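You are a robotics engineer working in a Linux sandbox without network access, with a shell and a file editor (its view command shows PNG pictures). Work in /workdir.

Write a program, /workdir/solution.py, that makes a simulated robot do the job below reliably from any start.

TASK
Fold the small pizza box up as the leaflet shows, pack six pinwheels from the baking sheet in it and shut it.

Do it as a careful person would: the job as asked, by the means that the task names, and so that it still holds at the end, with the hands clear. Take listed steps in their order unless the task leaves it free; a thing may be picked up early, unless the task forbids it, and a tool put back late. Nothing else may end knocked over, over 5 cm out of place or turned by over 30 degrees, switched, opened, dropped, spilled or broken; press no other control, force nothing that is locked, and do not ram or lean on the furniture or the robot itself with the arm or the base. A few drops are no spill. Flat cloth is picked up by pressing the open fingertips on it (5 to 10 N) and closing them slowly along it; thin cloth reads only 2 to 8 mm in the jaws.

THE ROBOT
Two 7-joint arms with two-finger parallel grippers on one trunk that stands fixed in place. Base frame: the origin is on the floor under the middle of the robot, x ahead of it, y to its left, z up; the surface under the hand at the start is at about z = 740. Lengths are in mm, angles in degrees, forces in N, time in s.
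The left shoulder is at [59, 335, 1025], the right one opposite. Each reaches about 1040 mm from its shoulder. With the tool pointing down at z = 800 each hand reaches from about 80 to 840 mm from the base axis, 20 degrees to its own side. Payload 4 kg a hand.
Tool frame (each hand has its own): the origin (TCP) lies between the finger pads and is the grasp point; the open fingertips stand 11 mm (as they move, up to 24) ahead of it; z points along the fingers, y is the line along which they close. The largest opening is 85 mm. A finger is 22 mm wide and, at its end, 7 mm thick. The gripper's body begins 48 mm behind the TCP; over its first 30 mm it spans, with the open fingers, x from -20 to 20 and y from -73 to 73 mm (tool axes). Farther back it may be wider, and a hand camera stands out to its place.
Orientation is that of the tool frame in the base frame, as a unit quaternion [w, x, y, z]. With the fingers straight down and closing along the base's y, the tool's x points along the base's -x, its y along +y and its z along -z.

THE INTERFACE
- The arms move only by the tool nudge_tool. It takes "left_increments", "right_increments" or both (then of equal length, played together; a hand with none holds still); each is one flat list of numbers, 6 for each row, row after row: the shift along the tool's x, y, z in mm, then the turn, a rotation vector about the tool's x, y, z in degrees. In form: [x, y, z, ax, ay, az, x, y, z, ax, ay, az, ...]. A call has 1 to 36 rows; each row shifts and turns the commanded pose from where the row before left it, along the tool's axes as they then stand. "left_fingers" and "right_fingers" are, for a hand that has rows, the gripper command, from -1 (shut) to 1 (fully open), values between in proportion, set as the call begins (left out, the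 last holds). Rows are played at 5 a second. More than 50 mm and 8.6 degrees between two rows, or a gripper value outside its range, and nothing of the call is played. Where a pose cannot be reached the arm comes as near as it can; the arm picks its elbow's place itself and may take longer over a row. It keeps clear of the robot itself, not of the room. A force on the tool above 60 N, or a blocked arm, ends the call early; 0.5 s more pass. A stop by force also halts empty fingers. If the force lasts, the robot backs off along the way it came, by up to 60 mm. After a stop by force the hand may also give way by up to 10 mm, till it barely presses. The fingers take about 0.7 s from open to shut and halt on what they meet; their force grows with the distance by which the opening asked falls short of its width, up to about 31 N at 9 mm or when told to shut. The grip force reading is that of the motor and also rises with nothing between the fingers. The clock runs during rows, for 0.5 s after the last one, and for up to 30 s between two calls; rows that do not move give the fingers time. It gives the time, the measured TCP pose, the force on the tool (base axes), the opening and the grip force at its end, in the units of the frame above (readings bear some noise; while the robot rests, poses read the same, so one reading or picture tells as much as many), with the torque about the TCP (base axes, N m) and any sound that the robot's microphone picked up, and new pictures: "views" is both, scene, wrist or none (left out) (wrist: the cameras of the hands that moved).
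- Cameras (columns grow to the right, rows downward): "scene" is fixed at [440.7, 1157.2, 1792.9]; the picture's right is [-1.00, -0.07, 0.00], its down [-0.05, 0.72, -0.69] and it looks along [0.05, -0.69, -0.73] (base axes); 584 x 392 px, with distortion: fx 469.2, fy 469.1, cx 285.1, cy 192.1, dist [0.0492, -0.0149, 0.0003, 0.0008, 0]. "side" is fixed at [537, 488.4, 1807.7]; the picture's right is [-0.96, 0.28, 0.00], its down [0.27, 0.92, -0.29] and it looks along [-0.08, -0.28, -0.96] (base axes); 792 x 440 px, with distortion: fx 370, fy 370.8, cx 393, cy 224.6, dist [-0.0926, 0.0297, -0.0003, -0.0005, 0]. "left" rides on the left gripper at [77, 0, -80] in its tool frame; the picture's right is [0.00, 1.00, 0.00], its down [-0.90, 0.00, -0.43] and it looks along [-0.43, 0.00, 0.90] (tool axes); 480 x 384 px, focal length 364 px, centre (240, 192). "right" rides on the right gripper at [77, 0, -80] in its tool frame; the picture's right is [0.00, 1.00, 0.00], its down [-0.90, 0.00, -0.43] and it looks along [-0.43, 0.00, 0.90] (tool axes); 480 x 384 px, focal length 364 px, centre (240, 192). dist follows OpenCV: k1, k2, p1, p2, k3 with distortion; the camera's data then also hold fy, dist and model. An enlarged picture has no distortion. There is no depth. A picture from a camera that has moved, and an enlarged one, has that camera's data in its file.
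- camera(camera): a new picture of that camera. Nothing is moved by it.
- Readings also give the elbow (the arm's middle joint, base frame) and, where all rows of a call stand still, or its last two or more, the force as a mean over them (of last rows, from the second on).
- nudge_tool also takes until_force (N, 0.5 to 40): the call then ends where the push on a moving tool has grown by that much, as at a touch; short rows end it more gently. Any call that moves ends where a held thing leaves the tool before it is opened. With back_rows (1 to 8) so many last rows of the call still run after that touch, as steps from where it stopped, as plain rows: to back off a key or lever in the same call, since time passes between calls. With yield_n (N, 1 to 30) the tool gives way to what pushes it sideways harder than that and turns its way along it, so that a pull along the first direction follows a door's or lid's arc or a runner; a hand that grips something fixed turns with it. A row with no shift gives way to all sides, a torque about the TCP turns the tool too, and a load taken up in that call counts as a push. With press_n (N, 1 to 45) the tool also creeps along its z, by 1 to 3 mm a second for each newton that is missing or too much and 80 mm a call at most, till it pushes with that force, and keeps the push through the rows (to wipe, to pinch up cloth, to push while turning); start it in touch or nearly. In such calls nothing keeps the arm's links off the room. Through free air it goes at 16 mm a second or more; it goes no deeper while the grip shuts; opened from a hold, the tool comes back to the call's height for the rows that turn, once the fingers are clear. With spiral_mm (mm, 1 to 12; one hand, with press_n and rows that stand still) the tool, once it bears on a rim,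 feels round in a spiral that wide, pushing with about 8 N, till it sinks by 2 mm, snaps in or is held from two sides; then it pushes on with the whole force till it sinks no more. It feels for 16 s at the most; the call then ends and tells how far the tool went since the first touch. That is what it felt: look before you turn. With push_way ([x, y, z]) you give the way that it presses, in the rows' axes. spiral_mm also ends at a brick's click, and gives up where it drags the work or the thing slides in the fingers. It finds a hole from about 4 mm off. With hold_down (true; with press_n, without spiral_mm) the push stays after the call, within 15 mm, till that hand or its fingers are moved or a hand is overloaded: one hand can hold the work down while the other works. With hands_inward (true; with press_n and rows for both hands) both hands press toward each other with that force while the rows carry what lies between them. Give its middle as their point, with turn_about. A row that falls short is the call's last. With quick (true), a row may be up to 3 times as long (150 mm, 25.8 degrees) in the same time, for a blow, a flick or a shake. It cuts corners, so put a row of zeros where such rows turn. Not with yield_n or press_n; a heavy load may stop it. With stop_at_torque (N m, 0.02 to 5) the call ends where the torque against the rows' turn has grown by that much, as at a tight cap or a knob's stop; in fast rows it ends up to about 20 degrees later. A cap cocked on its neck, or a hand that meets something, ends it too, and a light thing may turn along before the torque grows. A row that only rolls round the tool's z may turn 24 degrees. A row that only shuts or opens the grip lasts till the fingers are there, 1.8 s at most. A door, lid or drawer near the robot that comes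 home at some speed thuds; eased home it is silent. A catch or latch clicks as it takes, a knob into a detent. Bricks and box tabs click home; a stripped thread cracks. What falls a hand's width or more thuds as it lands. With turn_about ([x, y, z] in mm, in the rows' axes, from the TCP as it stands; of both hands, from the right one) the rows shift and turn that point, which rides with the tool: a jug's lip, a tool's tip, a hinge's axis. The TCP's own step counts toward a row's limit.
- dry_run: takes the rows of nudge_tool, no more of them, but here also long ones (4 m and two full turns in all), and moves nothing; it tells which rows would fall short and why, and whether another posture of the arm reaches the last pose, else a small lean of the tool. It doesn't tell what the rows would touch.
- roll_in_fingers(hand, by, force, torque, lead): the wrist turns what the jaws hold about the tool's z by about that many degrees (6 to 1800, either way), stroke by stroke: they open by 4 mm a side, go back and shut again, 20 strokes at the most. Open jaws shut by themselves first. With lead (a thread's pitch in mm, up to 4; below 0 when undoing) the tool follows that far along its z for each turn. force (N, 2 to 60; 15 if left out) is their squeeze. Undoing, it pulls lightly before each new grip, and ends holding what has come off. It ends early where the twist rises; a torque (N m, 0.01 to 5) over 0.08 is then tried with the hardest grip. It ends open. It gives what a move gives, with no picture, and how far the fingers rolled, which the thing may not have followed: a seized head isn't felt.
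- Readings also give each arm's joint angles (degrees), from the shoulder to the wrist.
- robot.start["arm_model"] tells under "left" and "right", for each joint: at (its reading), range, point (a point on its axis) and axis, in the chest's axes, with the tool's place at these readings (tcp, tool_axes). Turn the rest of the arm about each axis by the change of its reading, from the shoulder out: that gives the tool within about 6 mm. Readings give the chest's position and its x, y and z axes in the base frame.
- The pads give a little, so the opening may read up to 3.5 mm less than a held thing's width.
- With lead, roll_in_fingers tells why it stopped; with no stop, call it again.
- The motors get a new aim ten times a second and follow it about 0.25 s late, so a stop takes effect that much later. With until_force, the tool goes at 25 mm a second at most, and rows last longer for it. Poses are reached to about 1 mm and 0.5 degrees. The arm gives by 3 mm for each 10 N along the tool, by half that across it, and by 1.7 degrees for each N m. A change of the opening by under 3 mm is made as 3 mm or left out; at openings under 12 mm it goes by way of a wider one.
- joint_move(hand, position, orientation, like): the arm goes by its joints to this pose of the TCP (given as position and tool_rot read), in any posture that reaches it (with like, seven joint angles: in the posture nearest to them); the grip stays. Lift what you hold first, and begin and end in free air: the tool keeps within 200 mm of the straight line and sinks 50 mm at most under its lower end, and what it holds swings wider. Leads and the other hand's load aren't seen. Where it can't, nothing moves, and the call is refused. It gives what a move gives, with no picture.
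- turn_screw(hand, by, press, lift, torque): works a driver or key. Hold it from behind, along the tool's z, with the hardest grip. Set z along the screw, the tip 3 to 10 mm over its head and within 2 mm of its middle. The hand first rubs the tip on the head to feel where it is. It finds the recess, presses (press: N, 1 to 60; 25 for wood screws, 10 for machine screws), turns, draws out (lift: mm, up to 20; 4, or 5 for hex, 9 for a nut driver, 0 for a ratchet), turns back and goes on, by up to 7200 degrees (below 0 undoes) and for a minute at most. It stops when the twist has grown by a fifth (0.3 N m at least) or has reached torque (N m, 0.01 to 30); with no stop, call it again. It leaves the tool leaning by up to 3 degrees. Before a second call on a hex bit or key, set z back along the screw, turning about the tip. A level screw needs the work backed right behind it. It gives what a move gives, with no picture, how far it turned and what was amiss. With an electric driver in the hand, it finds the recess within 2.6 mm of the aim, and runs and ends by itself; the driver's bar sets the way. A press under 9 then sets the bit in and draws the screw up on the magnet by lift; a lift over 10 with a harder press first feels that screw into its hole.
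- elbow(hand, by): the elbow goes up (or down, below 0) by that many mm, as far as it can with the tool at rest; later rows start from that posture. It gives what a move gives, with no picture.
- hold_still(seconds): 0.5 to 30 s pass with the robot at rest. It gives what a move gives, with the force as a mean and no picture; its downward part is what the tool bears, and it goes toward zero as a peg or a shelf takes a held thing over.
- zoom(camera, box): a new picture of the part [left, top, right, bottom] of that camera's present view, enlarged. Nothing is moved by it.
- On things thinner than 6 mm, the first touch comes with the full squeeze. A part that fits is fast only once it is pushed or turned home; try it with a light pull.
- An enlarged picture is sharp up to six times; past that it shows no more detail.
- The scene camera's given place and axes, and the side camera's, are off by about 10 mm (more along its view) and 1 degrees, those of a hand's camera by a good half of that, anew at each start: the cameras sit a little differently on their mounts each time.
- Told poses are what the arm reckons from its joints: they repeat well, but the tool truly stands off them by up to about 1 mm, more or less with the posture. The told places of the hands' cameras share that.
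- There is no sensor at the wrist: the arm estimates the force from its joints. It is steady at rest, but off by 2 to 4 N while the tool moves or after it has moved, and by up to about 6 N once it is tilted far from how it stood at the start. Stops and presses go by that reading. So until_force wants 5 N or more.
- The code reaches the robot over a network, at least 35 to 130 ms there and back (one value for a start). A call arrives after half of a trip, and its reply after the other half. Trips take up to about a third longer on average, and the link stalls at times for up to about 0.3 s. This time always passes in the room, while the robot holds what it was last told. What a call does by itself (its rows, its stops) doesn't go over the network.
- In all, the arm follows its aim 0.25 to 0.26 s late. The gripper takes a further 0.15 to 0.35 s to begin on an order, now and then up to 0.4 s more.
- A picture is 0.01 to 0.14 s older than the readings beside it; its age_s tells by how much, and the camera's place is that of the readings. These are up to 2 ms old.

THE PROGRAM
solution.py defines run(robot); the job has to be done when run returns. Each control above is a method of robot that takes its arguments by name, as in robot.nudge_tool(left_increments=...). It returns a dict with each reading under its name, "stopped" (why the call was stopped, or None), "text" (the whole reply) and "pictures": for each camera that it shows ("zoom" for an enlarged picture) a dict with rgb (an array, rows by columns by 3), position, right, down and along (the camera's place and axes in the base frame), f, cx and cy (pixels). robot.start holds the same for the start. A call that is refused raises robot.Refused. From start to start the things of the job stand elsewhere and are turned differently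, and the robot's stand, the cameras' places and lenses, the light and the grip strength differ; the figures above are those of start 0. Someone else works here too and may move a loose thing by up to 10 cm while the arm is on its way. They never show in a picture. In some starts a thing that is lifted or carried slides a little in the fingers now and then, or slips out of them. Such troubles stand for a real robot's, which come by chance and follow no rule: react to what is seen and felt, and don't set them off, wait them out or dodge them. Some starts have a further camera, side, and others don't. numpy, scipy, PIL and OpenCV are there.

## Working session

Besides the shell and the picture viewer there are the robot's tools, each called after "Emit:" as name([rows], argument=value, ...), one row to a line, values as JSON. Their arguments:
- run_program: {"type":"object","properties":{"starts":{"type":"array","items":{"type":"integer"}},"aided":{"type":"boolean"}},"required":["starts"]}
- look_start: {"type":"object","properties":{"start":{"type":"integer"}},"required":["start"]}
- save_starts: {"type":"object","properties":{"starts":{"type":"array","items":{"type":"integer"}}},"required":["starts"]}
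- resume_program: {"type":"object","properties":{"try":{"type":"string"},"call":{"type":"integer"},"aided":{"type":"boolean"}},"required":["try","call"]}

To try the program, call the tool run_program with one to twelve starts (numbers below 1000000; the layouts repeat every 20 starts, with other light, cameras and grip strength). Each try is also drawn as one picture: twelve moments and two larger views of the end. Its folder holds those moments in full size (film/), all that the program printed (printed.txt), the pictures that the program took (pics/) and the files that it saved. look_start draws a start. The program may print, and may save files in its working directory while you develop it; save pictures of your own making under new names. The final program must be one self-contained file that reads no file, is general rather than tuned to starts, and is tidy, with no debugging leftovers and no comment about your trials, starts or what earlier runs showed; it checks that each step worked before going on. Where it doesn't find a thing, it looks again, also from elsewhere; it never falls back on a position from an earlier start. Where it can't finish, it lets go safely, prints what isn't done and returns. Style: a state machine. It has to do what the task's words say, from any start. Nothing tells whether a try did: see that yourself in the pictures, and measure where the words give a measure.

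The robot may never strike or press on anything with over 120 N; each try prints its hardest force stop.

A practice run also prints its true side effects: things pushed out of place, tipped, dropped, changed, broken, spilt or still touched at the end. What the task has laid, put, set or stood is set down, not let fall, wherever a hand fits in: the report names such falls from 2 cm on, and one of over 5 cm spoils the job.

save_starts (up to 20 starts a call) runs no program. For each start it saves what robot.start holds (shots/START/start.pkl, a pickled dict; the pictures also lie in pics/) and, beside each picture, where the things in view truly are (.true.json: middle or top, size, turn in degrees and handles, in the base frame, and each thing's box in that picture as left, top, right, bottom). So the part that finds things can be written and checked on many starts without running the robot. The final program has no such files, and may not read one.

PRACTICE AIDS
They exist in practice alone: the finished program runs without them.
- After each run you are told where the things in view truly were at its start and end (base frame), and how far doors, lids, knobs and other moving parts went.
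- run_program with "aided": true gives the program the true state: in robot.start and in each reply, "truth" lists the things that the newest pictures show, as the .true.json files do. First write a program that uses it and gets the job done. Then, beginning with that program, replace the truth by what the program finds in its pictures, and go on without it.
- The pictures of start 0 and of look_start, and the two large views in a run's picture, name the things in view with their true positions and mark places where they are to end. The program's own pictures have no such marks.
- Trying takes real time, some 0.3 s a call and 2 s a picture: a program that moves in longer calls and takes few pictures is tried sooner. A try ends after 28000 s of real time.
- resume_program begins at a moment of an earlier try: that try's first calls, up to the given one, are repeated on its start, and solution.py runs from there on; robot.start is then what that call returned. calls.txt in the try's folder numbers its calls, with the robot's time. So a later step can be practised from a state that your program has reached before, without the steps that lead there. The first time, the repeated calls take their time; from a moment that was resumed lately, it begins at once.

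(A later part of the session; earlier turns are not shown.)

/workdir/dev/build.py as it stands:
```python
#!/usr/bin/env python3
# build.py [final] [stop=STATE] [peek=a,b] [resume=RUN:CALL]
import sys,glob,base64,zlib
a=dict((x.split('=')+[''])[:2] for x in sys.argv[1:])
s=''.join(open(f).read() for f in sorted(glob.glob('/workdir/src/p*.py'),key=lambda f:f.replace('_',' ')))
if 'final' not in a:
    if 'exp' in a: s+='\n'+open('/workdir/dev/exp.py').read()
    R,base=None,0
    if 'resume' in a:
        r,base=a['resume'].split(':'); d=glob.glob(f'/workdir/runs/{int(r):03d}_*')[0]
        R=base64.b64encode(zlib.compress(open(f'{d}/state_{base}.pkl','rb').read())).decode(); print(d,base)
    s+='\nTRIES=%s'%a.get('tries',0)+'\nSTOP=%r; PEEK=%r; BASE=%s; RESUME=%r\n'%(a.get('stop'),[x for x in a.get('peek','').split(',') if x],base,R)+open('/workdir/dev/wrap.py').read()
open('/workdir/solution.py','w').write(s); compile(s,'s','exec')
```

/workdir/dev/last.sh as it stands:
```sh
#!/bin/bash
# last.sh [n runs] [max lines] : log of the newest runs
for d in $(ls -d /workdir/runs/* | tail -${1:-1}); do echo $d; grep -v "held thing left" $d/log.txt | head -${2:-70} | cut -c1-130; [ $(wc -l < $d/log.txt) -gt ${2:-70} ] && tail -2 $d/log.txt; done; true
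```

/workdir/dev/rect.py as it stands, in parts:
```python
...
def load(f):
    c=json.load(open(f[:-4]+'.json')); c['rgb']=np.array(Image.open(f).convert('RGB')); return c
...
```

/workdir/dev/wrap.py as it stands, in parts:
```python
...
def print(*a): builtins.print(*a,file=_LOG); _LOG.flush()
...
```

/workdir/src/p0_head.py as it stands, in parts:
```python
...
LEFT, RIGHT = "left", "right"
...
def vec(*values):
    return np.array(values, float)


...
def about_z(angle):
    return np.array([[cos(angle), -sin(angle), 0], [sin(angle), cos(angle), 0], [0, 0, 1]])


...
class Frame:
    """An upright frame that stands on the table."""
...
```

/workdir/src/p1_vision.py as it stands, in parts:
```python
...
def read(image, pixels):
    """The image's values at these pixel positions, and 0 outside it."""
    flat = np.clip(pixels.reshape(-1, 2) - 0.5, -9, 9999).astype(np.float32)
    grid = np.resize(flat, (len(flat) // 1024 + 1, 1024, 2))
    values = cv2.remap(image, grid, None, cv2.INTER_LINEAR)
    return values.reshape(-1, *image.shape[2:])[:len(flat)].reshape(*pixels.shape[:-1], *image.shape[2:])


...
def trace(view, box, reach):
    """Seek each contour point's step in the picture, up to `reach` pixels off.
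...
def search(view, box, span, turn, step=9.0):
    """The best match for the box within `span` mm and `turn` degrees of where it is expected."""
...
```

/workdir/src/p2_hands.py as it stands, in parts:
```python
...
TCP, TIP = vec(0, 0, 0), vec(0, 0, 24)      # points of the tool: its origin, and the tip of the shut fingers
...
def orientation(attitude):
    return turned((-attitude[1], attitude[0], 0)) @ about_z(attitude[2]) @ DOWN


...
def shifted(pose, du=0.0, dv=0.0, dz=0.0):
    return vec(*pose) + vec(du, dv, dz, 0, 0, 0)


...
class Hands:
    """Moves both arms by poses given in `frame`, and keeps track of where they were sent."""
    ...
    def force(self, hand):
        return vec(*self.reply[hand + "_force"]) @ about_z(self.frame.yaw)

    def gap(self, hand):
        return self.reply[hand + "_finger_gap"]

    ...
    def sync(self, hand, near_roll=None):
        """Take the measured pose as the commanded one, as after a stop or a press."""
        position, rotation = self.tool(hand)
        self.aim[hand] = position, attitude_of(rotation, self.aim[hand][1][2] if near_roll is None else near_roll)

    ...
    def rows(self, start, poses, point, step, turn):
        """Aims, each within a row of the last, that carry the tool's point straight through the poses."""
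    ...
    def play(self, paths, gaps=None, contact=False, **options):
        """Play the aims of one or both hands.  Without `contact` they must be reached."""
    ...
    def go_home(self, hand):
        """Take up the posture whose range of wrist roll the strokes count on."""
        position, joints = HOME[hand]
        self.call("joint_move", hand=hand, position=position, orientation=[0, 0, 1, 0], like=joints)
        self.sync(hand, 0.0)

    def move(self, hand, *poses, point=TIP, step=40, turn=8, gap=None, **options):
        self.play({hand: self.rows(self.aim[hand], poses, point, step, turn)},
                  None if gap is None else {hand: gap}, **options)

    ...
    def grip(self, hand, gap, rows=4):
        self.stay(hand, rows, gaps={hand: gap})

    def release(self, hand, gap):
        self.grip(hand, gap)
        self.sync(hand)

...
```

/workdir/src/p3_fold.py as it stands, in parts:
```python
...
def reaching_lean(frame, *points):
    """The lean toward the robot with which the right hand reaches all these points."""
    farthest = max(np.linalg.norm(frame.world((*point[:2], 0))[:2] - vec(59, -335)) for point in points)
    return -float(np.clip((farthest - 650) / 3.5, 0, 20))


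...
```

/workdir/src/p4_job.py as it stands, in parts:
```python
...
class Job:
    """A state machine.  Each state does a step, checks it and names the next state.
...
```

View /tmp/a.png

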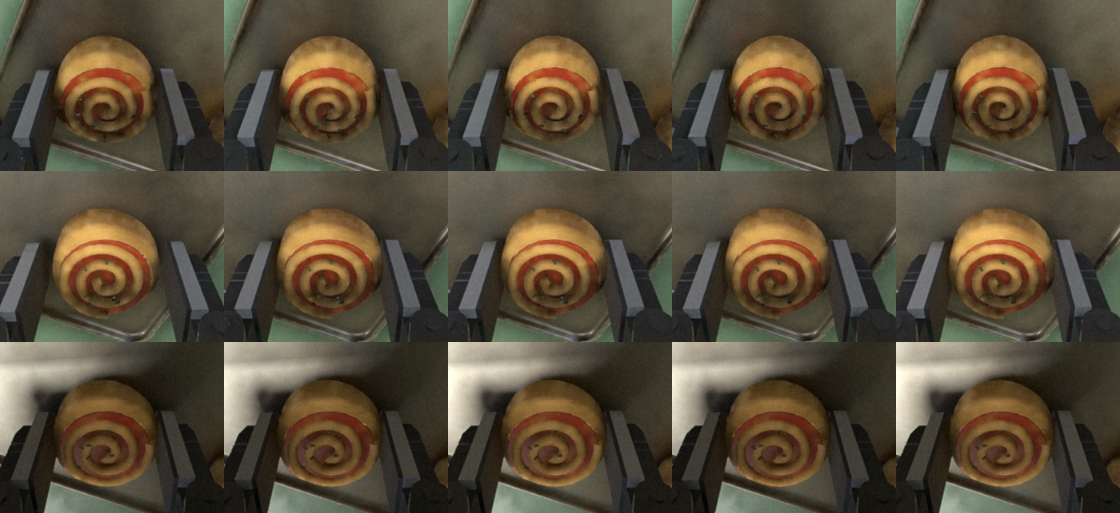

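```bash
cd /workdir
cat > dev/exp.py <<'E'
_as=Hands.after_stop
def _a(self,paths,why,options):
    if 'held thing left' in why: self.ev=int(re.search(r"row (\d+)", why).group(1)); self.evg=self.gap(RIGHT)
    return _as(self,paths,why,options)
Hands.after_stop=_a
def _fb(self):
    h=self.hands; S=h.robot; h.frame=Frame()
    t=S.start['truth']; t=t['things'] if isinstance(t,dict) else t
    PW=[y['centre'] for y in t if y['name']=='pinwheel']
    h.go_home(RIGHT); rs=np.random.RandomState(1)
    sheet=[y for y in t if y['name']=='baking sheet'][0]
    for p,st in zip(PW[:6],STRAT):
        lean=reaching_lean(h.frame,p); r0=-((-sheet['yaw'])%90)-0
        if r0>-10: r0-=90
        h.move(RIGHT,vec(*p[:2],120,lean,0,r0),point=TCP,gap=54); out=st+':'; top=0
        for n in range(25):
            roll=r0+rs.uniform(-8,8); z=31; ask=42; l=vec(0,0,0); dx=0
            if st=='press': z=23.5
            if st=='firm': ask=40
            if st=='tilt': l=about_z(roll)@vec(0,15,0); z=35
            if st=='lean': l=about_z(roll)@vec(-40,0,0); z=31
            if st=='edge': dx=13; ask=41.5
            g=vec(*(vec(*p[:2],z)+about_z(roll)@vec(dx,0,0)),lean+l[0],l[1],roll)
            g[:3]-=(orientation(g[3:])@vec(0,0,z-15.5))*vec(1,1,0)
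            up=shifted(g,dz=6 if st=='press' else 0)
            h.move(RIGHT,*([shifted(up,dz=40)] if n==0 else []),up,g,point=TCP,step=15); h.ev=0
            if st=='lift':
                a=h.rows(h.aim[RIGHT],[g,g,g,shifted(g,dz=16),shifted(g,dz=16)],TCP,8,8); h.play({RIGHT:a},{RIGHT:ask})
            else: h.grip(RIGHT,ask,3)
            ev=h.ev; f=h.reply['right_finger_force']; top=max(top,f)
            out+=' %.0f'%f+('!g%.0f'%h.evg if ev else '')
            if n==0: out+='(Fz%.0f)'%h.force(RIGHT)[2]
            if st=='lift': h.move(RIGHT,g,point=TCP,step=8)
            if st=='press': h.move(RIGHT,up,point=TCP)
            h.release(RIGHT,54)
            if ev or f<top-3.5 or f>12: break
        h.move(RIGHT,vec(*p[:2],120,lean,0,roll),point=TCP,gap=62)
        print(out)
    return 'done'
STRAT=['press','firm','lift','tilt','lean','edge']
Job.find_blank=_fb
E
python3 dev/build.py exp tries=1
```

```text
(no output)
```

Emit:
run_program(starts=[8,3], aided=true)

```text
start 8: the program ran to its end; ended at 195 s after 126 calls; force stops 0; side effects: none; picture: runs/060_start8/film.png
truly, at the start (base frame, mm): small pizza box middle [402.0, 193.0, 741.0], turned -13.0 degrees; pinwheel middle [485.0, -168.0, 755.0], turned 67.0 degrees; small pizza box inside top [403.0, 195.0, 743.0], turned -13.0 degrees; pinwheel middle [450.0, -238.0, 755.0], turned -126.0 degrees; pinwheel middle [379.0, -203.0, 755.0], turned -16.0 degrees; pinwheel middle [414.0, -133.0, 755.0], turned -72.0 degrees; pinwheel middle [522.0, -274.0, 755.0], turned -19.0 degrees; pinwheel middle [557.0, -204.0, 755.0], turned -137.0 degrees; small pizza box right side middle [521.0, 166.0, 741.0], turned to 0.0 degrees (shut 90.0, open 0.0); baking sheet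 middle [468.0, -203.0, 744.0], turned -116.0 degrees; pizza box leaflet middle [751.0, 184.0, 873.0], turned -103.0 degrees; small pizza box right back ear middle [548.0, 289.0, 741.0], turned to 0.0 degrees (shut 90.0, open 0.0); small pizza box right front ear middle [492.0, 42.0, 741.0], turned to -0.0 degrees (shut 90.0, open 0.0); small pizza box back wall middle [430.0, 316.0, 741.0], turned to -0.0 degrees (shut 90.0, open 0.0); small pizza box front wall middle [374.0, 70.0, 741.0], turned to -0.0 degrees (shut 90.0, open 0.0); small pizza box wall top middle [368.0, 43.0, 741.0], turned to -0.0 degrees (shut 90.0, open 0.0)
truly, at the end (base frame, mm): small pizza box middle [402.0, 193.0, 741.0], turned -13.0 degrees; pinwheel middle [486.0, -168.0, 755.0], turned 69.0 degrees; small pizza box inside top [403.0, 195.0, 743.0], turned -13.0 degrees; pinwheel middle [451.0, -238.0, 755.0], turned -128.0 degrees; pinwheel middle [378.0, -201.0, 755.0], turned -14.0 degrees; pinwheel middle [414.0, -133.0, 755.0], turned -72.0 degrees; pinwheel middle [522.0, -274.0, 755.0], turned -19.0 degrees; pinwheel middle [558.0, -204.0, 755.0], turned -138.0 degrees; baking sheet middle [468.0, -204.0, 744.0], turned -116.0 degrees; small pizza box right front ear middle [492.0, 42.0, 741.0], turned to -0.0 degrees (shut 90.0, open 0.0); small pizza box right side middle [521.0, 166.0, 741.0], turned to 0.0 degrees (shut 90.0, open 0.0); pizza box leaflet middle [751.0, 184.0, 873.0], turned -103.0 degrees; small pizza box inner wall middle [362.0, 16.0, 741.0], turned to 0.0 degrees (shut 90.0, open 0.0); small pizza box right back ear middle [548.0, 289.0, 741.0], turned to 0.0 degrees (shut 90.0, open 0.0); small pizza box wall top middle [368.0, 43.0, 741.0], turned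 to -0.0 degrees (shut 90.0, open 0.0); small pizza box back wall middle [430.0, 316.0, 741.0], turned to -0.0 degrees (shut 90.0, open 0.0)
truly, parts that move: small pizza box right side turns from 90 (shut) to 0 (open) degrees: 0 at the start, 0 to 0 on the way, 0 at the end; small pizza box right back ear turns from 90 (shut) to 0 (open) degrees: 0 at the start, 0 to 0 on the way, 0 at the end; small pizza box right front ear turns from 90 (shut) to 0 (open) degrees: -0 at the start, -0 to -0 on the way, -0 at the end; small pizza box back wall turns from 90 (shut) to 0 (open) degrees: -0 at the start, -0 to -0 on the way, -0 at the end; small pizza box front wall turns from 90 (shut) to 0 (open) degrees: -0 at the start, -0 to -0 on the way, -0 at the end; small pizza box wall top turns from 90 (shut) to 0 (open) degrees: -0 at the start, -0 to -0 on the way, -0 at the end; small pizza box inner wall turns from 90 (shut) to 0 (open) degrees: 0 at the start, 0 to 0 on the way, 0 at the end; small pizza box left front ear turns from 90 (shut) to 0 (open) degrees: -0 at the start, -0 to -0 on the way, -0 at the end

start 3: the program ran to its end; ended at 352 s after 209 calls; force stops 0; side effects: pz pinwheel broken; picture: runs/060_start3/film.png
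truly, at the start (base frame, mm): small pizza box middle [400.0, 273.0, 741.0], turned 16.0 degrees; pinwheel middle [489.0, -175.0, 755.0], turned 118.0 degrees; small pizza box inside top [399.0, 275.0, 743.0], turned 16.0 degrees; pinwheel middle [465.0, -99.0, 755.0], turned 8.0 degrees; pinwheel middle [442.0, -22.0, 755.0], turned 115.0 degrees; pinwheel middle [414.0, -198.0, 755.0], turned 62.0 degrees; pinwheel middle [367.0, -45.0, 755.0], turned -3.0 degrees; pinwheel middle [391.0, -122.0, 755.0], turned -159.0 degrees; small pizza box right front ear middle [551.0, 183.0, 741.0], turned to -0.0 degrees (shut 90.0, open 0.0); baking sheet middle [428.0, -110.0, 744.0], turned 17.0 degrees; small pizza box right side middle [516.0, 306.0, 741.0], turned to 0.0 degrees (shut 90.0, open 0.0); small pizza box front wall middle [434.0, 152.0, 741.0], turned to -0.0 degrees (shut 90.0, open 0.0); small pizza box wall top middle [441.0, 125.0, 741.0], turned to -0.0 degrees (shut 90.0, open 0.0); small pizza box inner wall middle [449.0, 99.0, 741.0], turned to 0.0 degrees (shut 90.0, open 0.0); pizza box leaflet middle [766.0, 277.0, 873.0], turned -71.0 degrees; small pizza box left front ear middle [318.0, 118.0, 741.0], turned to -0.0 degrees (shut 90.0, open 0.0)
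truly, at the end (base frame, mm): small pizza box middle [400.0, 273.0, 741.0], turned 16.0 degrees; pinwheel middle [483.0, -177.0, 755.0], turned 123.0 degrees; small pizza box inside top [399.0, 275.0, 743.0], turned 16.0 degrees; pinwheel middle [473.0, -92.0, 755.0], turned 16.0 degrees; pinwheel middle [453.0, -14.0, 755.0], turned 120.0 degrees; pinwheel middle [413.0, -202.0, 755.0], turned 66.0 degrees; pinwheel middle [369.0, -54.0, 755.0], turned 5.0 degrees; pinwheel middle [391.0, -124.0, 755.0], turned -152.0 degrees; baking sheet middle [438.0, -108.0, 744.0], turned 21.0 degrees; small pizza box inner wall middle [449.0, 99.0, 741.0], turned to 0.0 degrees (shut 90.0, open 0.0); small pizza box left front ear middle [318.0, 118.0, 741.0], turned to -0.0 degrees (shut 90.0, open 0.0); small pizza box wall top middle [441.0, 125.0, 741.0], turned to -0.0 degrees (shut 90.0, open 0.0); small pizza box front wall middle [434.0, 152.0, 741.0], turned to -0.0 degrees (shut 90.0, open 0.0); small pizza box right front ear middle [551.0, 183.0, 741.0], turned to -0.0 degrees (shut 90.0, open 0.0); small pizza box right side middle [516.0, 306.0, 741.0], turned to 0.0 degrees (shut 90.0, open 0.0); pizza box leaflet middle [766.0, 277.0, 873.0], turned -71.0 degrees
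truly, parts that move: small pizza box right front ear turns from 90 (shut) to 0 (open) degrees: -0 at the start, -0 to -0 on the way, -0 at the end; small pizza box right side turns from 90 (shut) to 0 (open) degrees: 0 at the start, 0 to 0 on the way, 0 at the end; small pizza box front wall turns from 90 (shut) to 0 (open) degrees: -0 at the start, -0 to -0 on the way, -0 at the end; small pizza box wall top turns from 90 (shut) to 0 (open) degrees: -0 at the start, -0 to -0 on the way, -0 at the end; small pizza box inner wall turns from 90 (shut) to 0 (open) degrees: 0 at the start, 0 to 0 on the way, 0 at the end; small pizza box left front ear turns from 90 (shut) to 0 (open) degrees: -0 at the start, -0 to -0 on the way, -0 at the end; small pizza box right back ear turns from 90 (shut) to 0 (open) degrees: 0 at the start, 0 to 0 on the way, 0 at the end; small pizza box left side turns from 90 (shut) to 0 (open) degrees: 0 at the start, 0 to 0 on the way, 0 at the end
```

```bash
cd /workdir; dev/last.sh 2 80
```

```text
/workdir/runs/060_start3
== find_blank call 0 t0 real0
press: 5(Fz5) 4 5 5 6 3!g41
firm: 4(Fz7) 4 4 3 3 2 2 2 1 0
lift: 0!g43(Fz3)
tilt: 24(Fz8)
lean: 3(Fz1) 3 5 5 3 5 5 4 4 4 3 5 4 4 5 4 4 4 0!g45
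edge: 4(Fz1) 4 4 5 4 4 5 4 4 5 4 4 5 5 5 4 4 4 5 5 4 4 5 4 4
The box is folded, packed with six pinwheels and shut.
end call 209 t352 real352
/workdir/runs/060_start8
== find_blank call 0 t0 real0
press: 7(Fz5) 7 4
firm: 10(Fz1) 10 11 10 11 9 8
lift: 6(Fz-1) 4 4 7 5 4 4 4 0!g40
tilt: 11(Fz2) 7
lean: 4(Fz0) 6 5 4 4 5 5 0
edge: 7(Fz1) 6 6 2!g49
The box is folded, packed with six pinwheels and shut.
end call 126 t194 real178
```

```bash
cd /workdir; python3 - <<'E'
import re,numpy as np,collections
for run in ('055_start8','055_start3','056_start8','057_start8','057_start28'):
    T={int(l.split()[0]):float(l.split()[1]) for l in open(f'runs/{run}/calls.txt') if l[0].isdigit()}
    ev=[];no=[]
    L=open(f'runs/{run}/trace.txt').read().split('\n')
    pg=99
    for l in L:
        m=re.match(r'(\d+) nudge.* g([\d.]+) f(\d+)',l)
        if not m: continue
        n,g=int(m[1]),float(m[2])
        if n-1 in T and n in T:
            d=round(T[n]-T[n-1],1)
            if 'left the tool' in l: ev.append('%s/r%s/g%.0f'%(d,re.search(r'row (\d+)',l)[1],g))
            elif g<44.5 and pg>45: no.append(d)
        pg=g if 'left the tool' not in l else 0
    print(run,sorted(collections.Counter(no).items())); print('  ',' '.join(sorted(ev)))
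E
```

```text
055_start8 [(1.3, 3), (1.4, 7), (1.6, 3), (1.7, 10), (1.8, 20), (1.9, 2), (2.0, 8), (2.1, 1), (2.2, 2), (2.5, 1)]
   1.8/r4/g52 1.9/r4/g43 2.0/r4/g42 2.0/r4/g43 2.0/r4/g43 2.0/r4/g43 2.0/r4/g44 2.1/r4/g42 2.1/r4/g43 2.1/r4/g44 2.1/r4/g44 2.1/r4/g45 2.1/r4/g48 2.1/r4/g51 2.2/r4/g42 2.2/r4/g43 2.2/r4/g43 2.2/r4/g43 2.2/r4/g44 2.2/r4/g45 2.3/r4/g42 2.4/r4/g49 2.9/r4/g43
055_start3 [(1.3, 11), (1.4, 10), (1.5, 1), (1.6, 5), (1.7, 35), (1.8, 56), (1.9, 13), (2.0, 9), (2.2, 2), (2.3, 1), (2.4, 2), (2.5, 2), (2.7, 2)]
   1.7/r4/g42 1.8/r4/g42 1.9/r4/g42 1.9/r4/g42 1.9/r4/g50 1.9/r4/g51 2.0/r4/g42 2.0/r4/g42 2.0/r4/g50 2.1/r4/g42 2.2/r4/g44 2.5/r4/g44
056_start8 [(1.0, 1), (1.1, 3), (1.2, 13), (1.4, 2), (1.6, 6), (1.7, 19), (1.8, 42), (1.9, 3), (2.0, 4), (2.8, 3), (2.9, 4), (3.0, 9), (3.2, 2), (3.6, 1), (3.7, 2), (3.8, 14), (3.9, 1), (4.0, 2)]
   1.8/r5/g52 1.9/r4/g43 1.9/r4/g43 1.9/r4/g44 1.9/r4/g49 2.0/r1/g42 2.0/r4/g43 2.0/r4/g43 2.0/r4/g48 2.0/r6/g43 2.1/r4/g44 2.1/r4/g49 3.2/r10/g44
057_start8 [(1.4, 3), (1.5, 17), (1.6, 45), (1.7, 5), (1.8, 5), (2.0, 1), (2.4, 1), (2.5, 1)]
   1.9/r3/g43 1.9/r3/g44 1.9/r3/g46 1.9/r3/g52 2.0/r3/g43 2.0/r3/g44 2.0/r3/g45 2.1/r3/g42 2.1/r3/g42 2.1/r3/g52 2.2/r3/g42 2.5/r3/g44 2.6/r3/g42
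057_start28 [(1.4, 4), (1.5, 27), (1.6, 46), (1.7, 13), (1.8, 10)]
   1.8/r3/g50 1.9/r3/g42 2.0/r3/g42 2.1/r3/g42 2.1/r3/g44 2.1/r3/g45 2.2/r3/g44 2.4/r3/g44
```

```bash
cd /workdir; python3 - <<'E'
import re,numpy as np
L=[l.split() for l in open('runs/059_start8/calls.txt') if l[0].isdigit()]
out=[]
for i in range(1,len(L)-1):
    if L[i][3]=='nudge_tool' and L[i+1][3]=='camera': out.append('%d:%.1f'%(len(out),float(L[i][1])-float(L[i-1][1])))
print(' '.join(out))
# 056: one-row closings
T={int(l.split()[0]):float(l.split()[1]) for l in open('runs/056_start8/calls.txt') if l[0].isdigit()}
for l in open('runs/056_start8/trace.txt'):
    m=re.match(r'(\d+) nudge.* g([\d.]+) f(\d+)',l)
    if m and int(m[3])>7: print(m[1],m[2],m[3],round(T[int(m[1])]-T[int(m[1])-1],1))
for run in ('055_start3','060_start3','060_start8','057_start8'):
  T={int(l.split()[0]):float(l.split()[1]) for l in open(f'runs/{run}/calls.txt') if l[0].isdigit()}
  print(run,[(m[1],m[2],m[3],round(T[int(m[1])]-T[int(m[1])-1],1)) for l in open(f'runs/{run}/trace.txt') for m in [re.match(r'(\d+) nudge.* g([\d.]+) f(\d+)',l)] if m and int(m[3])>7])
E
```

```text
0:1.3 1:1.2 2:1.2 3:1.2 4:1.2 5:1.3 6:1.2 7:1.2 8:1.2 9:1.2 10:1.2 11:2.0 12:1.2 13:1.2 14:1.2 15:1.2 16:1.2 17:1.2 18:1.1 19:1.2 20:1.1 21:1.0 22:1.2 23:1.2 24:1.2 25:1.2 26:1.2 27:1.0 28:1.2 29:1.2 30:1.1 31:1.2 32:1.9 33:1.4 34:2.1 35:1.2
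21 44.4 9 2.1
155 42.8 16 1.2
368 42.8 12 1.2
055_start3 [('506', '38.8', '25', 2.7)]
060_start3 [('70', '53.6', '24', 1.8)]
060_start8 [('18', '42.3', '10', 2.3), ('21', '42.8', '10', 1.5), ('24', '42.8', '11', 2.1), ('27', '42.8', '10', 1.5), ('30', '42.3', '11', 2.1), ('33', '42.3', '9', 1.6), ('36', '42.1', '8', 1.5), ('80', '45.3', '11', 1.7)]
057_start8 [('90', '43.2', '8', 2.5)]
```

```bash
cd /workdir; python3 - <<'E'
import numpy as np,cv2
A=np.load('runs/059_start8/ims.npy')
def g(x): 
    x=cv2.GaussianBlur(x.astype(np.float32),(0,0),.8); x=x[...,2]/(x[...,0]+8); return x
for i in (23,24,25,32,11,34):
    ref=g(A[i][6]); out=[]
    for x in A[i]:
        x=g(x); s=[]
        for x0,x1 in((30,64),(204,238)):
            r=cv2.matchTemplate(x[90:170,max(x0-25,0):x1+25],ref[95:165,x0:x1],cv2.TM_CCOEFF_NORMED); k=np.unravel_index(r.argmax(),r.shape)
            s.append(k[1]+max(x0-25,0)-x0)
        m=(A[i][len(out)][...,0].astype(float)>1.5*A[i][len(out)][...,2]+6)[95:115,50:220]
        out.append('%+d/%+d w%.0f'%(*s,m.sum(1).max()))
    print(i,' | '.join(out))
E
```

```text
23 +0/+0 w147 | +0/+0 w147 | +0/+0 w147 | +0/+0 w148 | +0/+0 w147 | +0/+0 w147 | +0/+0 w146
24 -5/+5 w136 | -4/+5 w136 | -1/+2 w135 | -1/+1 w130 | +1/+0 w131 | +1/-1 w129 | +0/+0 w131
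25 +0/+0 w137 | +0/+0 w138 | +0/+0 w138 | +0/+0 w138 | +0/+0 w138 | +0/+0 w137 | +0/+0 w137
32 -10/+12 w142 | -1/+1 w139 | +0/+0 w139 | +0/+0 w138 | +0/+0 w138 | +0/+0 w139 | +0/+0 w139
11 +1/-1 w140 | +1/-1 w143 | +0/+0 w142 | +0/+0 w142 | +0/+0 w142 | +0/+0 w142 | +0/+0 w142
34 -1/+1 w145 | +0/+0 w143 | +0/+0 w142 | +0/+0 w142 | +0/+0 w142 | +0/+0 w142 | +0/+0 w141
```

```bash
cd /workdir; cat > dev/exp.py <<'E'
def _fb(self):
    h=self.hands; S=h.robot; h.frame=Frame(); R=S._r
    t=S.start['truth']; t=t['things'] if isinstance(t,dict) else t
    PW=[y['centre'] for y in t if y['name']=='pinwheel']
    h.go_home(RIGHT); rs=np.random.RandomState(2)
    sheet=[y for y in t if y['name']=='baking sheet'][0]
    def go(gap,rows): return R.nudge_tool(right_increments=[0,0,0,0,0,0]*rows,right_fingers=gap/42.5-1)
    def width():
        im=R.camera(camera='right')['pictures']['right']['rgb'].astype(float)
        m=(im[...,0]>1.5*im[...,2]+6)[250:300,150:330]; return np.sort(m.sum(1))[-6:].mean()
    for p in PW[:6]:
        lean=reaching_lean(h.frame,p); r0=-((-sheet['yaw'])%90)
        if r0>-10: r0-=90
        h.move(RIGHT,vec(*p[:2],120,lean,0,r0),vec(*p[:2],32,lean,0,r0),point=TCP,gap=54); out=''; F=[]; w0=width()
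        for n in range(30):
            h.move(RIGHT,vec(*p[:2],32,lean,0,r0+rs.uniform(-8,8)),point=TCP,step=15)
            x=go(42.3,4); f=x['right_finger_force']; ev=bool(x['stopped']); F.append(f)
            go(54,1)
            if ev: h.sync(RIGHT)
            if ev or f<np.median(F)-2.2 or f>10: break
        h.move(RIGHT,vec(*p[:2],32,lean,0,r0),point=TCP)
        print('n%d f%.1f last %.1f g%.1f %s w %.0f>%.0f'%(n,np.median(F),f,x['right_finger_gap'],'!'*ev,w0,width()))
        h.move(RIGHT,vec(*p[:2],120,lean,0,r0),point=TCP,gap=62)
    return 'done'
Job.find_blank=_fb
E
python3 dev/build.py exp tries=1
```

```text
(no output)
```

Emit:
run_program(starts=[3,28,7,51], aided=true)

```text
start 3: the program ran to its end; ended at 225 s after 190 calls; force stops 0; side effects: pz pinwheel broken; pz pinwheel broken; pz pinwheel broken; pz pinwheel broken; picture: runs/061_start3/film.png
truly, at the start (base frame, mm): small pizza box middle [400.0, 273.0, 741.0], turned 16.0 degrees; pinwheel middle [489.0, -175.0, 755.0], turned 118.0 degrees; small pizza box inside top [399.0, 275.0, 743.0], turned 16.0 degrees; pinwheel middle [465.0, -99.0, 755.0], turned 8.0 degrees; pinwheel middle [442.0, -22.0, 755.0], turned 115.0 degrees; pinwheel middle [414.0, -198.0, 755.0], turned 62.0 degrees; pinwheel middle [367.0, -45.0, 755.0], turned -3.0 degrees; pinwheel middle [391.0, -122.0, 755.0], turned -159.0 degrees; small pizza box right front ear middle [551.0, 183.0, 741.0], turned to -0.0 degrees (shut 90.0, open 0.0); baking sheet middle [428.0, -110.0, 744.0], turned 17.0 degrees; small pizza box right side middle [516.0, 306.0, 741.0], turned to 0.0 degrees (shut 90.0, open 0.0); small pizza box front wall middle [434.0, 152.0, 741.0], turned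 to -0.0 degrees (shut 90.0, open 0.0); small pizza box wall top middle [441.0, 125.0, 741.0], turned to -0.0 degrees (shut 90.0, open 0.0); small pizza box inner wall middle [449.0, 99.0, 741.0], turned to 0.0 degrees (shut 90.0, open 0.0); pizza box leaflet middle [766.0, 277.0, 873.0], turned -71.0 degrees; small pizza box left front ear middle [318.0, 118.0, 741.0], turned to -0.0 degrees (shut 90.0, open 0.0)
truly, at the end (base frame, mm): small pizza box middle [400.0, 273.0, 741.0], turned 16.0 degrees; pinwheel middle [490.0, -175.0, 755.0], turned 118.0 degrees; small pizza box inside top [399.0, 275.0, 743.0], turned 16.0 degrees; pinwheel middle [464.0, -99.0, 755.0], turned 8.0 degrees; pinwheel middle [442.0, -22.0, 755.0], turned 115.0 degrees; pinwheel middle [414.0, -198.0, 755.0], turned 62.0 degrees; pinwheel middle [367.0, -45.0, 755.0], turned -2.0 degrees; pinwheel middle [391.0, -123.0, 755.0], turned -158.0 degrees; baking sheet middle [428.0, -110.0, 744.0], turned 17.0 degrees; small pizza box inner wall middle [449.0, 99.0, 741.0], turned to 0.0 degrees (shut 90.0, open 0.0); small pizza box left front ear middle [318.0, 118.0, 741.0], turned to -0.0 degrees (shut 90.0, open 0.0); small pizza box wall top middle [441.0, 125.0, 741.0], turned to -0.0 degrees (shut 90.0, open 0.0); small pizza box front wall middle [434.0, 152.0, 741.0], turned to -0.0 degrees (shut 90.0, open 0.0); small pizza box right front ear middle [551.0, 183.0, 741.0], turned to -0.0 degrees (shut 90.0, open 0.0); small pizza box right side middle [516.0, 306.0, 741.0], turned to 0.0 degrees (shut 90.0, open 0.0); pizza box leaflet middle [766.0, 277.0, 873.0], turned -71.0 degrees
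truly, parts that move: small pizza box right front ear turns from 90 (shut) to 0 (open) degrees: -0 at the start, -0 to -0 on the way, -0 at the end; small pizza box right side turns from 90 (shut) to 0 (open) degrees: 0 at the start, 0 to 0 on the way, 0 at the end; small pizza box front wall turns from 90 (shut) to 0 (open) degrees: -0 at the start, -0 to -0 on the way, -0 at the end; small pizza box wall top turns from 90 (shut) to 0 (open) degrees: -0 at the start, -0 to -0 on the way, -0 at the end; small pizza box inner wall turns from 90 (shut) to 0 (open) degrees: 0 at the start, 0 to 0 on the way, 0 at the end; small pizza box left front ear turns from 90 (shut) to 0 (open) degrees: -0 at the start, -0 to -0 on the way, -0 at the end; small pizza box right back ear turns from 90 (shut) to 0 (open) degrees: 0 at the start, 0 to 0 on the way, 0 at the end; small pizza box left side turns from 90 (shut) to 0 (open) degrees: 0 at the start, 0 to 0 on the way, 0 at the end

start 28: the program ran to its end; ended at 206 s after 163 calls; force stops 0; side effects: pz pinwheel broken; pz pinwheel broken; picture: runs/061_start28/film.png
truly, at the start (base frame, mm): small pizza box middle [402.0, 193.0, 741.0], turned -13.0 degrees; pinwheel middle [485.0, -168.0, 755.0], turned 67.0 degrees; small pizza box inside top [403.0, 195.0, 743.0], turned -13.0 degrees; pinwheel middle [450.0, -238.0, 755.0], turned -126.0 degrees; pinwheel middle [379.0, -203.0, 755.0], turned -16.0 degrees; pinwheel middle [414.0, -133.0, 755.0], turned -72.0 degrees; pinwheel middle [522.0, -274.0, 755.0], turned -19.0 degrees; pinwheel middle [557.0, -204.0, 755.0], turned -137.0 degrees; small pizza box right front ear middle [492.0, 42.0, 741.0], turned to -0.0 degrees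 (shut 90.0, open 0.0); small pizza box front wall middle [374.0, 70.0, 741.0], turned to -0.0 degrees (shut 90.0, open 0.0); small pizza box wall top middle [368.0, 43.0, 741.0], turned to -0.0 degrees (shut 90.0, open 0.0); small pizza box right side middle [521.0, 166.0, 741.0], turned to 0.0 degrees (shut 90.0, open 0.0); small pizza box inner wall middle [362.0, 16.0, 741.0], turned to 0.0 degrees (shut 90.0, open 0.0); baking sheet middle [468.0, -203.0, 744.0], turned -116.0 degrees; small pizza box left front ear middle [256.0, 96.0, 741.0], turned to -0.0 degrees (shut 90.0, open 0.0); small pizza box left side middle [284.0, 220.0, 741.0], turned to 0.0 degrees (shut 90.0, open 0.0)
truly, at the end (base frame, mm): small pizza box middle [402.0, 193.0, 741.0], turned -13.0 degrees; pinwheel middle [485.0, -168.0, 755.0], turned 68.0 degrees; small pizza box inside top [403.0, 195.0, 743.0], turned -13.0 degrees; pinwheel middle [450.0, -239.0, 755.0], turned -126.0 degrees; pinwheel middle [378.0, -203.0, 755.0], turned -16.0 degrees; pinwheel middle [413.0, -133.0, 755.0], turned -72.0 degrees; pinwheel middle [522.0, -275.0, 755.0], turned -19.0 degrees; pinwheel middle [557.0, -205.0, 755.0], turned -137.0 degrees; baking sheet middle [468.0, -203.0, 744.0], turned -116.0 degrees; small pizza box right front ear middle [492.0, 42.0, 741.0], turned to -0.0 degrees (shut 90.0, open 0.0); small pizza box inner wall middle [362.0, 16.0, 741.0], turned to 0.0 degrees (shut 90.0, open 0.0); small pizza box front wall middle [374.0, 70.0, 741.0], turned to -0.0 degrees (shut 90.0, open 0.0); small pizza box wall top middle [368.0, 43.0, 741.0], turned to -0.0 degrees (shut 90.0, open 0.0); small pizza box right side middle [521.0, 166.0, 741.0], turned to 0.0 degrees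 (shut 90.0, open 0.0); box of yellow cornmeal middle [885.0, -330.0, 825.0], turned -100.0 degrees; small pizza box left front ear middle [256.0, 96.0, 741.0], turned to -0.0 degrees (shut 90.0, open 0.0)
truly, parts that move: small pizza box right front ear turns from 90 (shut) to 0 (open) degrees: -0 at the start, -0 to -0 on the way, -0 at the end; small pizza box front wall turns from 90 (shut) to 0 (open) degrees: -0 at the start, -0 to -0 on the way, -0 at the end; small pizza box wall top turns from 90 (shut) to 0 (open) degrees: -0 at the start, -0 to -0 on the way, -0 at the end; small pizza box right side turns from 90 (shut) to 0 (open) degrees: 0 at the start, 0 to 0 on the way, 0 at the end; small pizza box inner wall turns from 90 (shut) to 0 (open) degrees: 0 at the start, 0 to 0 on the way, 0 at the end; small pizza box left front ear turns from 90 (shut) to 0 (open) degrees: -0 at the start, -0 to -0 on the way, -0 at the end; small pizza box left side turns from 90 (shut) to 0 (open) degrees: 0 at the start, 0 to 0 on the way, 0 at the end

start 7: the program ran to its end; ended at 140 s after 112 calls; force stops 0; side effects: pz pinwheel broken; picture: runs/061_start7/film.png
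truly, at the start (base frame, mm): small pizza box middle [453.0, 176.0, 741.0], turned 0.0 degrees; pinwheel middle [374.0, -187.0, 755.0], turned 144.0 degrees; small pizza box inside top [453.0, 178.0, 743.0], turned 0.0 degrees; pinwheel middle [408.0, -294.0, 755.0], turned 133.0 degrees; pinwheel middle [480.0, -151.0, 755.0], turned -162.0 degrees; pinwheel middle [444.0, -222.0, 755.0], turned -23.0 degrees; pinwheel middle [338.0, -259.0, 755.0], turned -109.0 degrees; pinwheel middle [410.0, -116.0, 755.0], turned -106.0 degrees; small pizza box right front ear middle [574.0, 48.0, 741.0], turned to -0.0 degrees (shut 90.0, open 0.0); small pizza box right side middle [575.0, 176.0, 741.0], turned to 0.0 degrees (shut 90.0, open 0.0); small pizza box front wall middle [453.0, 50.0, 741.0], turned to -0.0 degrees (shut 90.0, open 0.0); small pizza box wall top middle [452.0, 22.0, 741.0], turned to -0.0 degrees (shut 90.0, open 0.0); small pizza box inner wall middle [452.0, -5.0, 741.0], turned to 0.0 degrees (shut 90.0, open 0.0); pizza box leaflet middle [775.0, 113.0, 873.0], turned -94.0 degrees; baking sheet middle [409.0, -205.0, 744.0], turned 153.0 degrees; box of yellow cornmeal middle [835.0, -330.0, 825.0], turned -100.0 degrees
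truly, at the end (base frame, mm): small pizza box middle [453.0, 176.0, 741.0], turned 0.0 degrees; pinwheel middle [458.0, -149.0, 755.0], turned -162.0 degrees; small pizza box inside top [453.0, 178.0, 743.0], turned 0.0 degrees; pinwheel middle [407.0, -294.0, 755.0], turned 132.0 degrees; pinwheel middle [410.0, -116.0, 755.0], turned -106.0 degrees; pinwheel middle [444.0, -223.0, 755.0], turned -23.0 degrees; pinwheel middle [338.0, -259.0, 755.0], turned -109.0 degrees; pinwheel middle [374.0, -187.0, 755.0], turned 144.0 degrees; baking sheet middle [409.0, -204.0, 744.0], turned 153.0 degrees; small pizza box inner wall middle [452.0, -5.0, 741.0], turned to 0.0 degrees (shut 90.0, open 0.0); small pizza box wall top middle [452.0, 22.0, 741.0], turned to -0.0 degrees (shut 90.0, open 0.0); small pizza box front wall middle [453.0, 50.0, 741.0], turned to -0.0 degrees (shut 90.0, open 0.0); small pizza box left front ear middle [332.0, 50.0, 741.0], turned to -0.0 degrees (shut 90.0, open 0.0); small pizza box right front ear middle [574.0, 48.0, 741.0], turned to -0.0 degrees (shut 90.0, open 0.0); small pizza box right side middle [575.0, 176.0, 741.0], turned to 0.0 degrees (shut 90.0, open 0.0); pizza box leaflet middle [775.0, 113.0, 873.0], turned -94.0 degrees
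truly, parts that move: small pizza box right front ear turns from 90 (shut) to 0 (open) degrees: -0 at the start, -0 to -0 on the way, -0 at the end; small pizza box right side turns from 90 (shut) to 0 (open) degrees: 0 at the start, 0 to 0 on the way, 0 at the end; small pizza box front wall turns from 90 (shut) to 0 (open) degrees: -0 at the start, -0 to -0 on the way, -0 at the end; small pizza box wall top turns from 90 (shut) to 0 (open) degrees: -0 at the start, -0 to -0 on the way, -0 at the end; small pizza box inner wall turns from 90 (shut) to 0 (open) degrees: 0 at the start, 0 to 0 on the way, 0 at the end; small pizza box right back ear turns from 90 (shut) to 0 (open) degrees: 0 at the start, 0 to 0 on the way, 0 at the end; small pizza box left front ear turns from 90 (shut) to 0 (open) degrees: -0 at the start, -0 to -0 on the way, -0 at the end

start 51: the program ran to its end; ended at 16 s after 1 calls; force stops 0; side effects: none; picture: runs/061_start51/film.png
truly, at the start (base frame, mm): small pizza box middle [442.0, 171.0, 741.0], turned 20.0 degrees; pinwheel middle [473.0, -279.0, 755.0], turned -80.0 degrees; small pizza box inside top [441.0, 173.0, 743.0], turned 20.0 degrees; pinwheel middle [522.0, -179.0, 755.0], turned -91.0 degrees; pinwheel middle [548.0, -252.0, 755.0], turned 27.0 degrees; pinwheel middle [397.0, -305.0, 755.0], turned 30.0 degrees; pinwheel middle [371.0, -232.0, 755.0], turned -26.0 degrees; pinwheel middle [447.0, -205.0, 755.0], turned 113.0 degrees; pizza box leaflet middle [731.0, 160.0, 873.0], turned -95.0 degrees; small pizza box front wall middle [486.0, 53.0, 741.0], turned to -0.0 degrees (shut 90.0, open 0.0); small pizza box right front ear middle [600.0, 94.0, 741.0], turned to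 -0.0 degrees (shut 90.0, open 0.0); small pizza box wall top middle [496.0, 27.0, 741.0], turned to -0.0 degrees (shut 90.0, open 0.0); small pizza box inner wall middle [505.0, 1.0, 741.0], turned to 0.0 degrees (shut 90.0, open 0.0); small pizza box right side middle [555.0, 213.0, 741.0], turned to 0.0 degrees (shut 90.0, open 0.0); small pizza box left front ear middle [373.0, 9.0, 741.0], turned to -0.0 degrees (shut 90.0, open 0.0); small pizza box left side middle [328.0, 129.0, 741.0], turned to 0.0 degrees (shut 90.0, open 0.0)
truly, at the end (base frame, mm): small pizza box middle [442.0, 171.0, 741.0], turned 20.0 degrees; pinwheel middle [473.0, -279.0, 755.0], turned -80.0 degrees; small pizza box inside top [441.0, 173.0, 743.0], turned 20.0 degrees; pinwheel middle [522.0, -179.0, 755.0], turned -91.0 degrees; pinwheel middle [548.0, -252.0, 755.0], turned 27.0 degrees; pinwheel middle [397.0, -305.0, 755.0], turned 30.0 degrees; pinwheel middle [371.0, -232.0, 755.0], turned -26.0 degrees; pinwheel middle [447.0, -205.0, 755.0], turned 113.0 degrees; pizza box leaflet middle [731.0, 160.0, 873.0], turned -95.0 degrees; small pizza box front wall middle [486.0, 53.0, 741.0], turned to -0.0 degrees (shut 90.0, open 0.0); small pizza box right front ear middle [600.0, 94.0, 741.0], turned to -0.0 degrees (shut 90.0, open 0.0); small pizza box wall top middle [496.0, 27.0, 741.0], turned to -0.0 degrees (shut 90.0, open 0.0); small pizza box inner wall middle [505.0, 1.0, 741.0], turned to 0.0 degrees (shut 90.0, open 0.0); small pizza box right side middle [555.0, 213.0, 741.0], turned to 0.0 degrees (shut 90.0, open 0.0); small pizza box left front ear middle [373.0, 9.0, 741.0], turned to -0.0 degrees (shut 90.0, open 0.0); baking sheet middle [460.0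, -242.0, 744.0], turned -71.0 degrees
truly, parts that move: small pizza box front wall turns from 90 (shut) to 0 (open) degrees: -0 at the start, -0 to -0 on the way, -0 at the end; small pizza box right front ear turns from 90 (shut) to 0 (open) degrees: -0 at the start, -0 to -0 on the way, -0 at the end; small pizza box wall top turns from 90 (shut) to 0 (open) degrees: -0 at the start, -0 to -0 on the way, -0 at the end; small pizza box inner wall turns from 90 (shut) to 0 (open) degrees: 0 at the start, 0 to 0 on the way, 0 at the end; small pizza box right side turns from 90 (shut) to 0 (open) degrees: 0 at the start, 0 to 0 on the way, 0 at the end; small pizza box left front ear turns from 90 (shut) to 0 (open) degrees: -0 at the start, -0 to -0 on the way, -0 at the end; small pizza box left side turns from 90 (shut) to 0 (open) degrees: 0 at the start, 0 to 0 on the way, 0 at the end
```

```bash
cd /workdir; dev/last.sh 4 80 | grep -v "^The box\|^=="
```

```text
/workdir/runs/061_start28
n3 f2.6 last 0.0 g42.5 ! w 136>127
n0 f0.1 last 0.1 g44.1 ! w 138>129
n12 f3.8 last 2.5 g48.0 ! w 134>128
n2 f2.2 last 1.4 g45.2 ! w 140>130
n18 f3.7 last 0.0 g42.9 ! w 138>128
n3 f5.0 last 0.0 g42.9 ! w 142>133
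end call 63 t206 real206
/workdir/runs/061_start3
n17 f4.3 last 0.7 g52.0 ! w 138>131
n1 f1.6 last 0.2 g44.0 ! w 142>126
n0 f0.2 last 0.2 g52.0 ! w 140>130
n12 f4.2 last 1.0 g52.0 ! w 141>128
n12 f3.9 last 0.5 g42.4 ! w 144>133
n5 f3.5 last 1.5 g44.4 ! w 139>130
end call 72 t225 real230
/workdir/runs/061_start51
Traceback (most recent call last):
  File "solution.py", line 1693, in run
    try: JOB.run(st)
         ~~~~~~~^^^^
  File "solution.py", line 1217, in run
    state, failures = getattr(self, state)(), 0
                      ~~~~~~~~~~~~~~~~~~~~^^
  File "solution.py", line 1681, in g
    return f(self)
  File "solution.py", line 1583, in _fb
    sheet=[y for y in t if y['name']=='baking sheet'][0]
          ~~~~~~~~~~~~~~~~~~~~~~~~~~~~~~~~~~~~~~~~~~~^^^
IndexError: list index out of range

end call 1 t16 real10
/workdir/runs/061_start7
n4 f3.1 last 1.3 g46.0 ! w 138>140
n0 f0.0 last 0.0 g42.4 ! w 154>139
n2 f3.4 last 1.1 g46.0  w 67>114
n3 f2.8 last 0.9 g52.1 ! w 152>150
n9 f3.1 last 0.0 g52.1 ! w 146>132
n3 f3.0 last 0.0 g44.1 ! w 144>145
end call 46 t140 real152
```

```bash
cd /workdir
cat > dev/exp.py <<'E'
def _fb(self):
    h=self.hands; S=h.robot; h.frame=Frame(); R=S._r
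    t=S.start['truth']; t=t['things'] if isinstance(t,dict) else t
    PW=[y['centre'] for y in t if y['name']=='pinwheel']
    h.go_home(RIGHT); rs=np.random.RandomState(2)
    def go(gap,rows): return R.nudge_tool(right_increments=[0,0,0,0,0,0]*rows,right_fingers=gap/42.5-1)
    def lift(): return R.nudge_tool(right_increments=[0,0,-8,0,0,0]*3+[15,0,0,0,0,0,-15,0,0,0,0,0]+[0,0,8,0,0,0]*3)
    def width():
        im=R.camera(camera='right')['pictures']['right']['rgb'].astype(float)
        m=(im[...,0]>1.5*im[...,2]+6)[250:300,150:330]; return np.sort(m.sum(1))[-6:].mean()
    for i,p in enumerate(PW[:6]):
        lean=reaching_lean(h.frame,p); r0=-60
        h.move(RIGHT,vec(*p[:2],120,lean,0,r0),vec(*p[:2],33,lean,0,r0),point=TCP,gap=54); out=''; w0=width()
        for n in range(14 if i<4 else 24):
            h.move(RIGHT,vec(*p[:2],33,lean,0,r0+rs.uniform(-40,40)),point=TCP,step=15)
            if i<4:
                ask=44.4
                while ask>41:
                    x=go(ask,3); f=x['right_finger_force']
                    if f>=0.9 or x['stopped']: break
                    ask-=0.45; go(ask+5,1)
                out+=' %.1f:%.1f'%(ask,f)
                if not x['stopped']: x=lift(); out+='/%.1f'%x['right_finger_force']+'L'*bool(x['stopped'])
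            else:
                x=go(40,4); out+=' %.0f'%x['right_finger_force']
            go(54,1)
            if x['stopped']: out+='!g%.0f'%x['right_finger_gap']; h.sync(RIGHT); break
        h.move(RIGHT,vec(*p[:2],33,lean,0,r0),point=TCP)
        print(out,'w %.0f>%.0f'%(w0,width()))
        h.move(RIGHT,vec(*p[:2],120,lean,0,r0),point=TCP,gap=62)
    return 'done'
Job.find_blank=_fb
E
python3 dev/build.py exp tries=1
```

```text
(no output)
```

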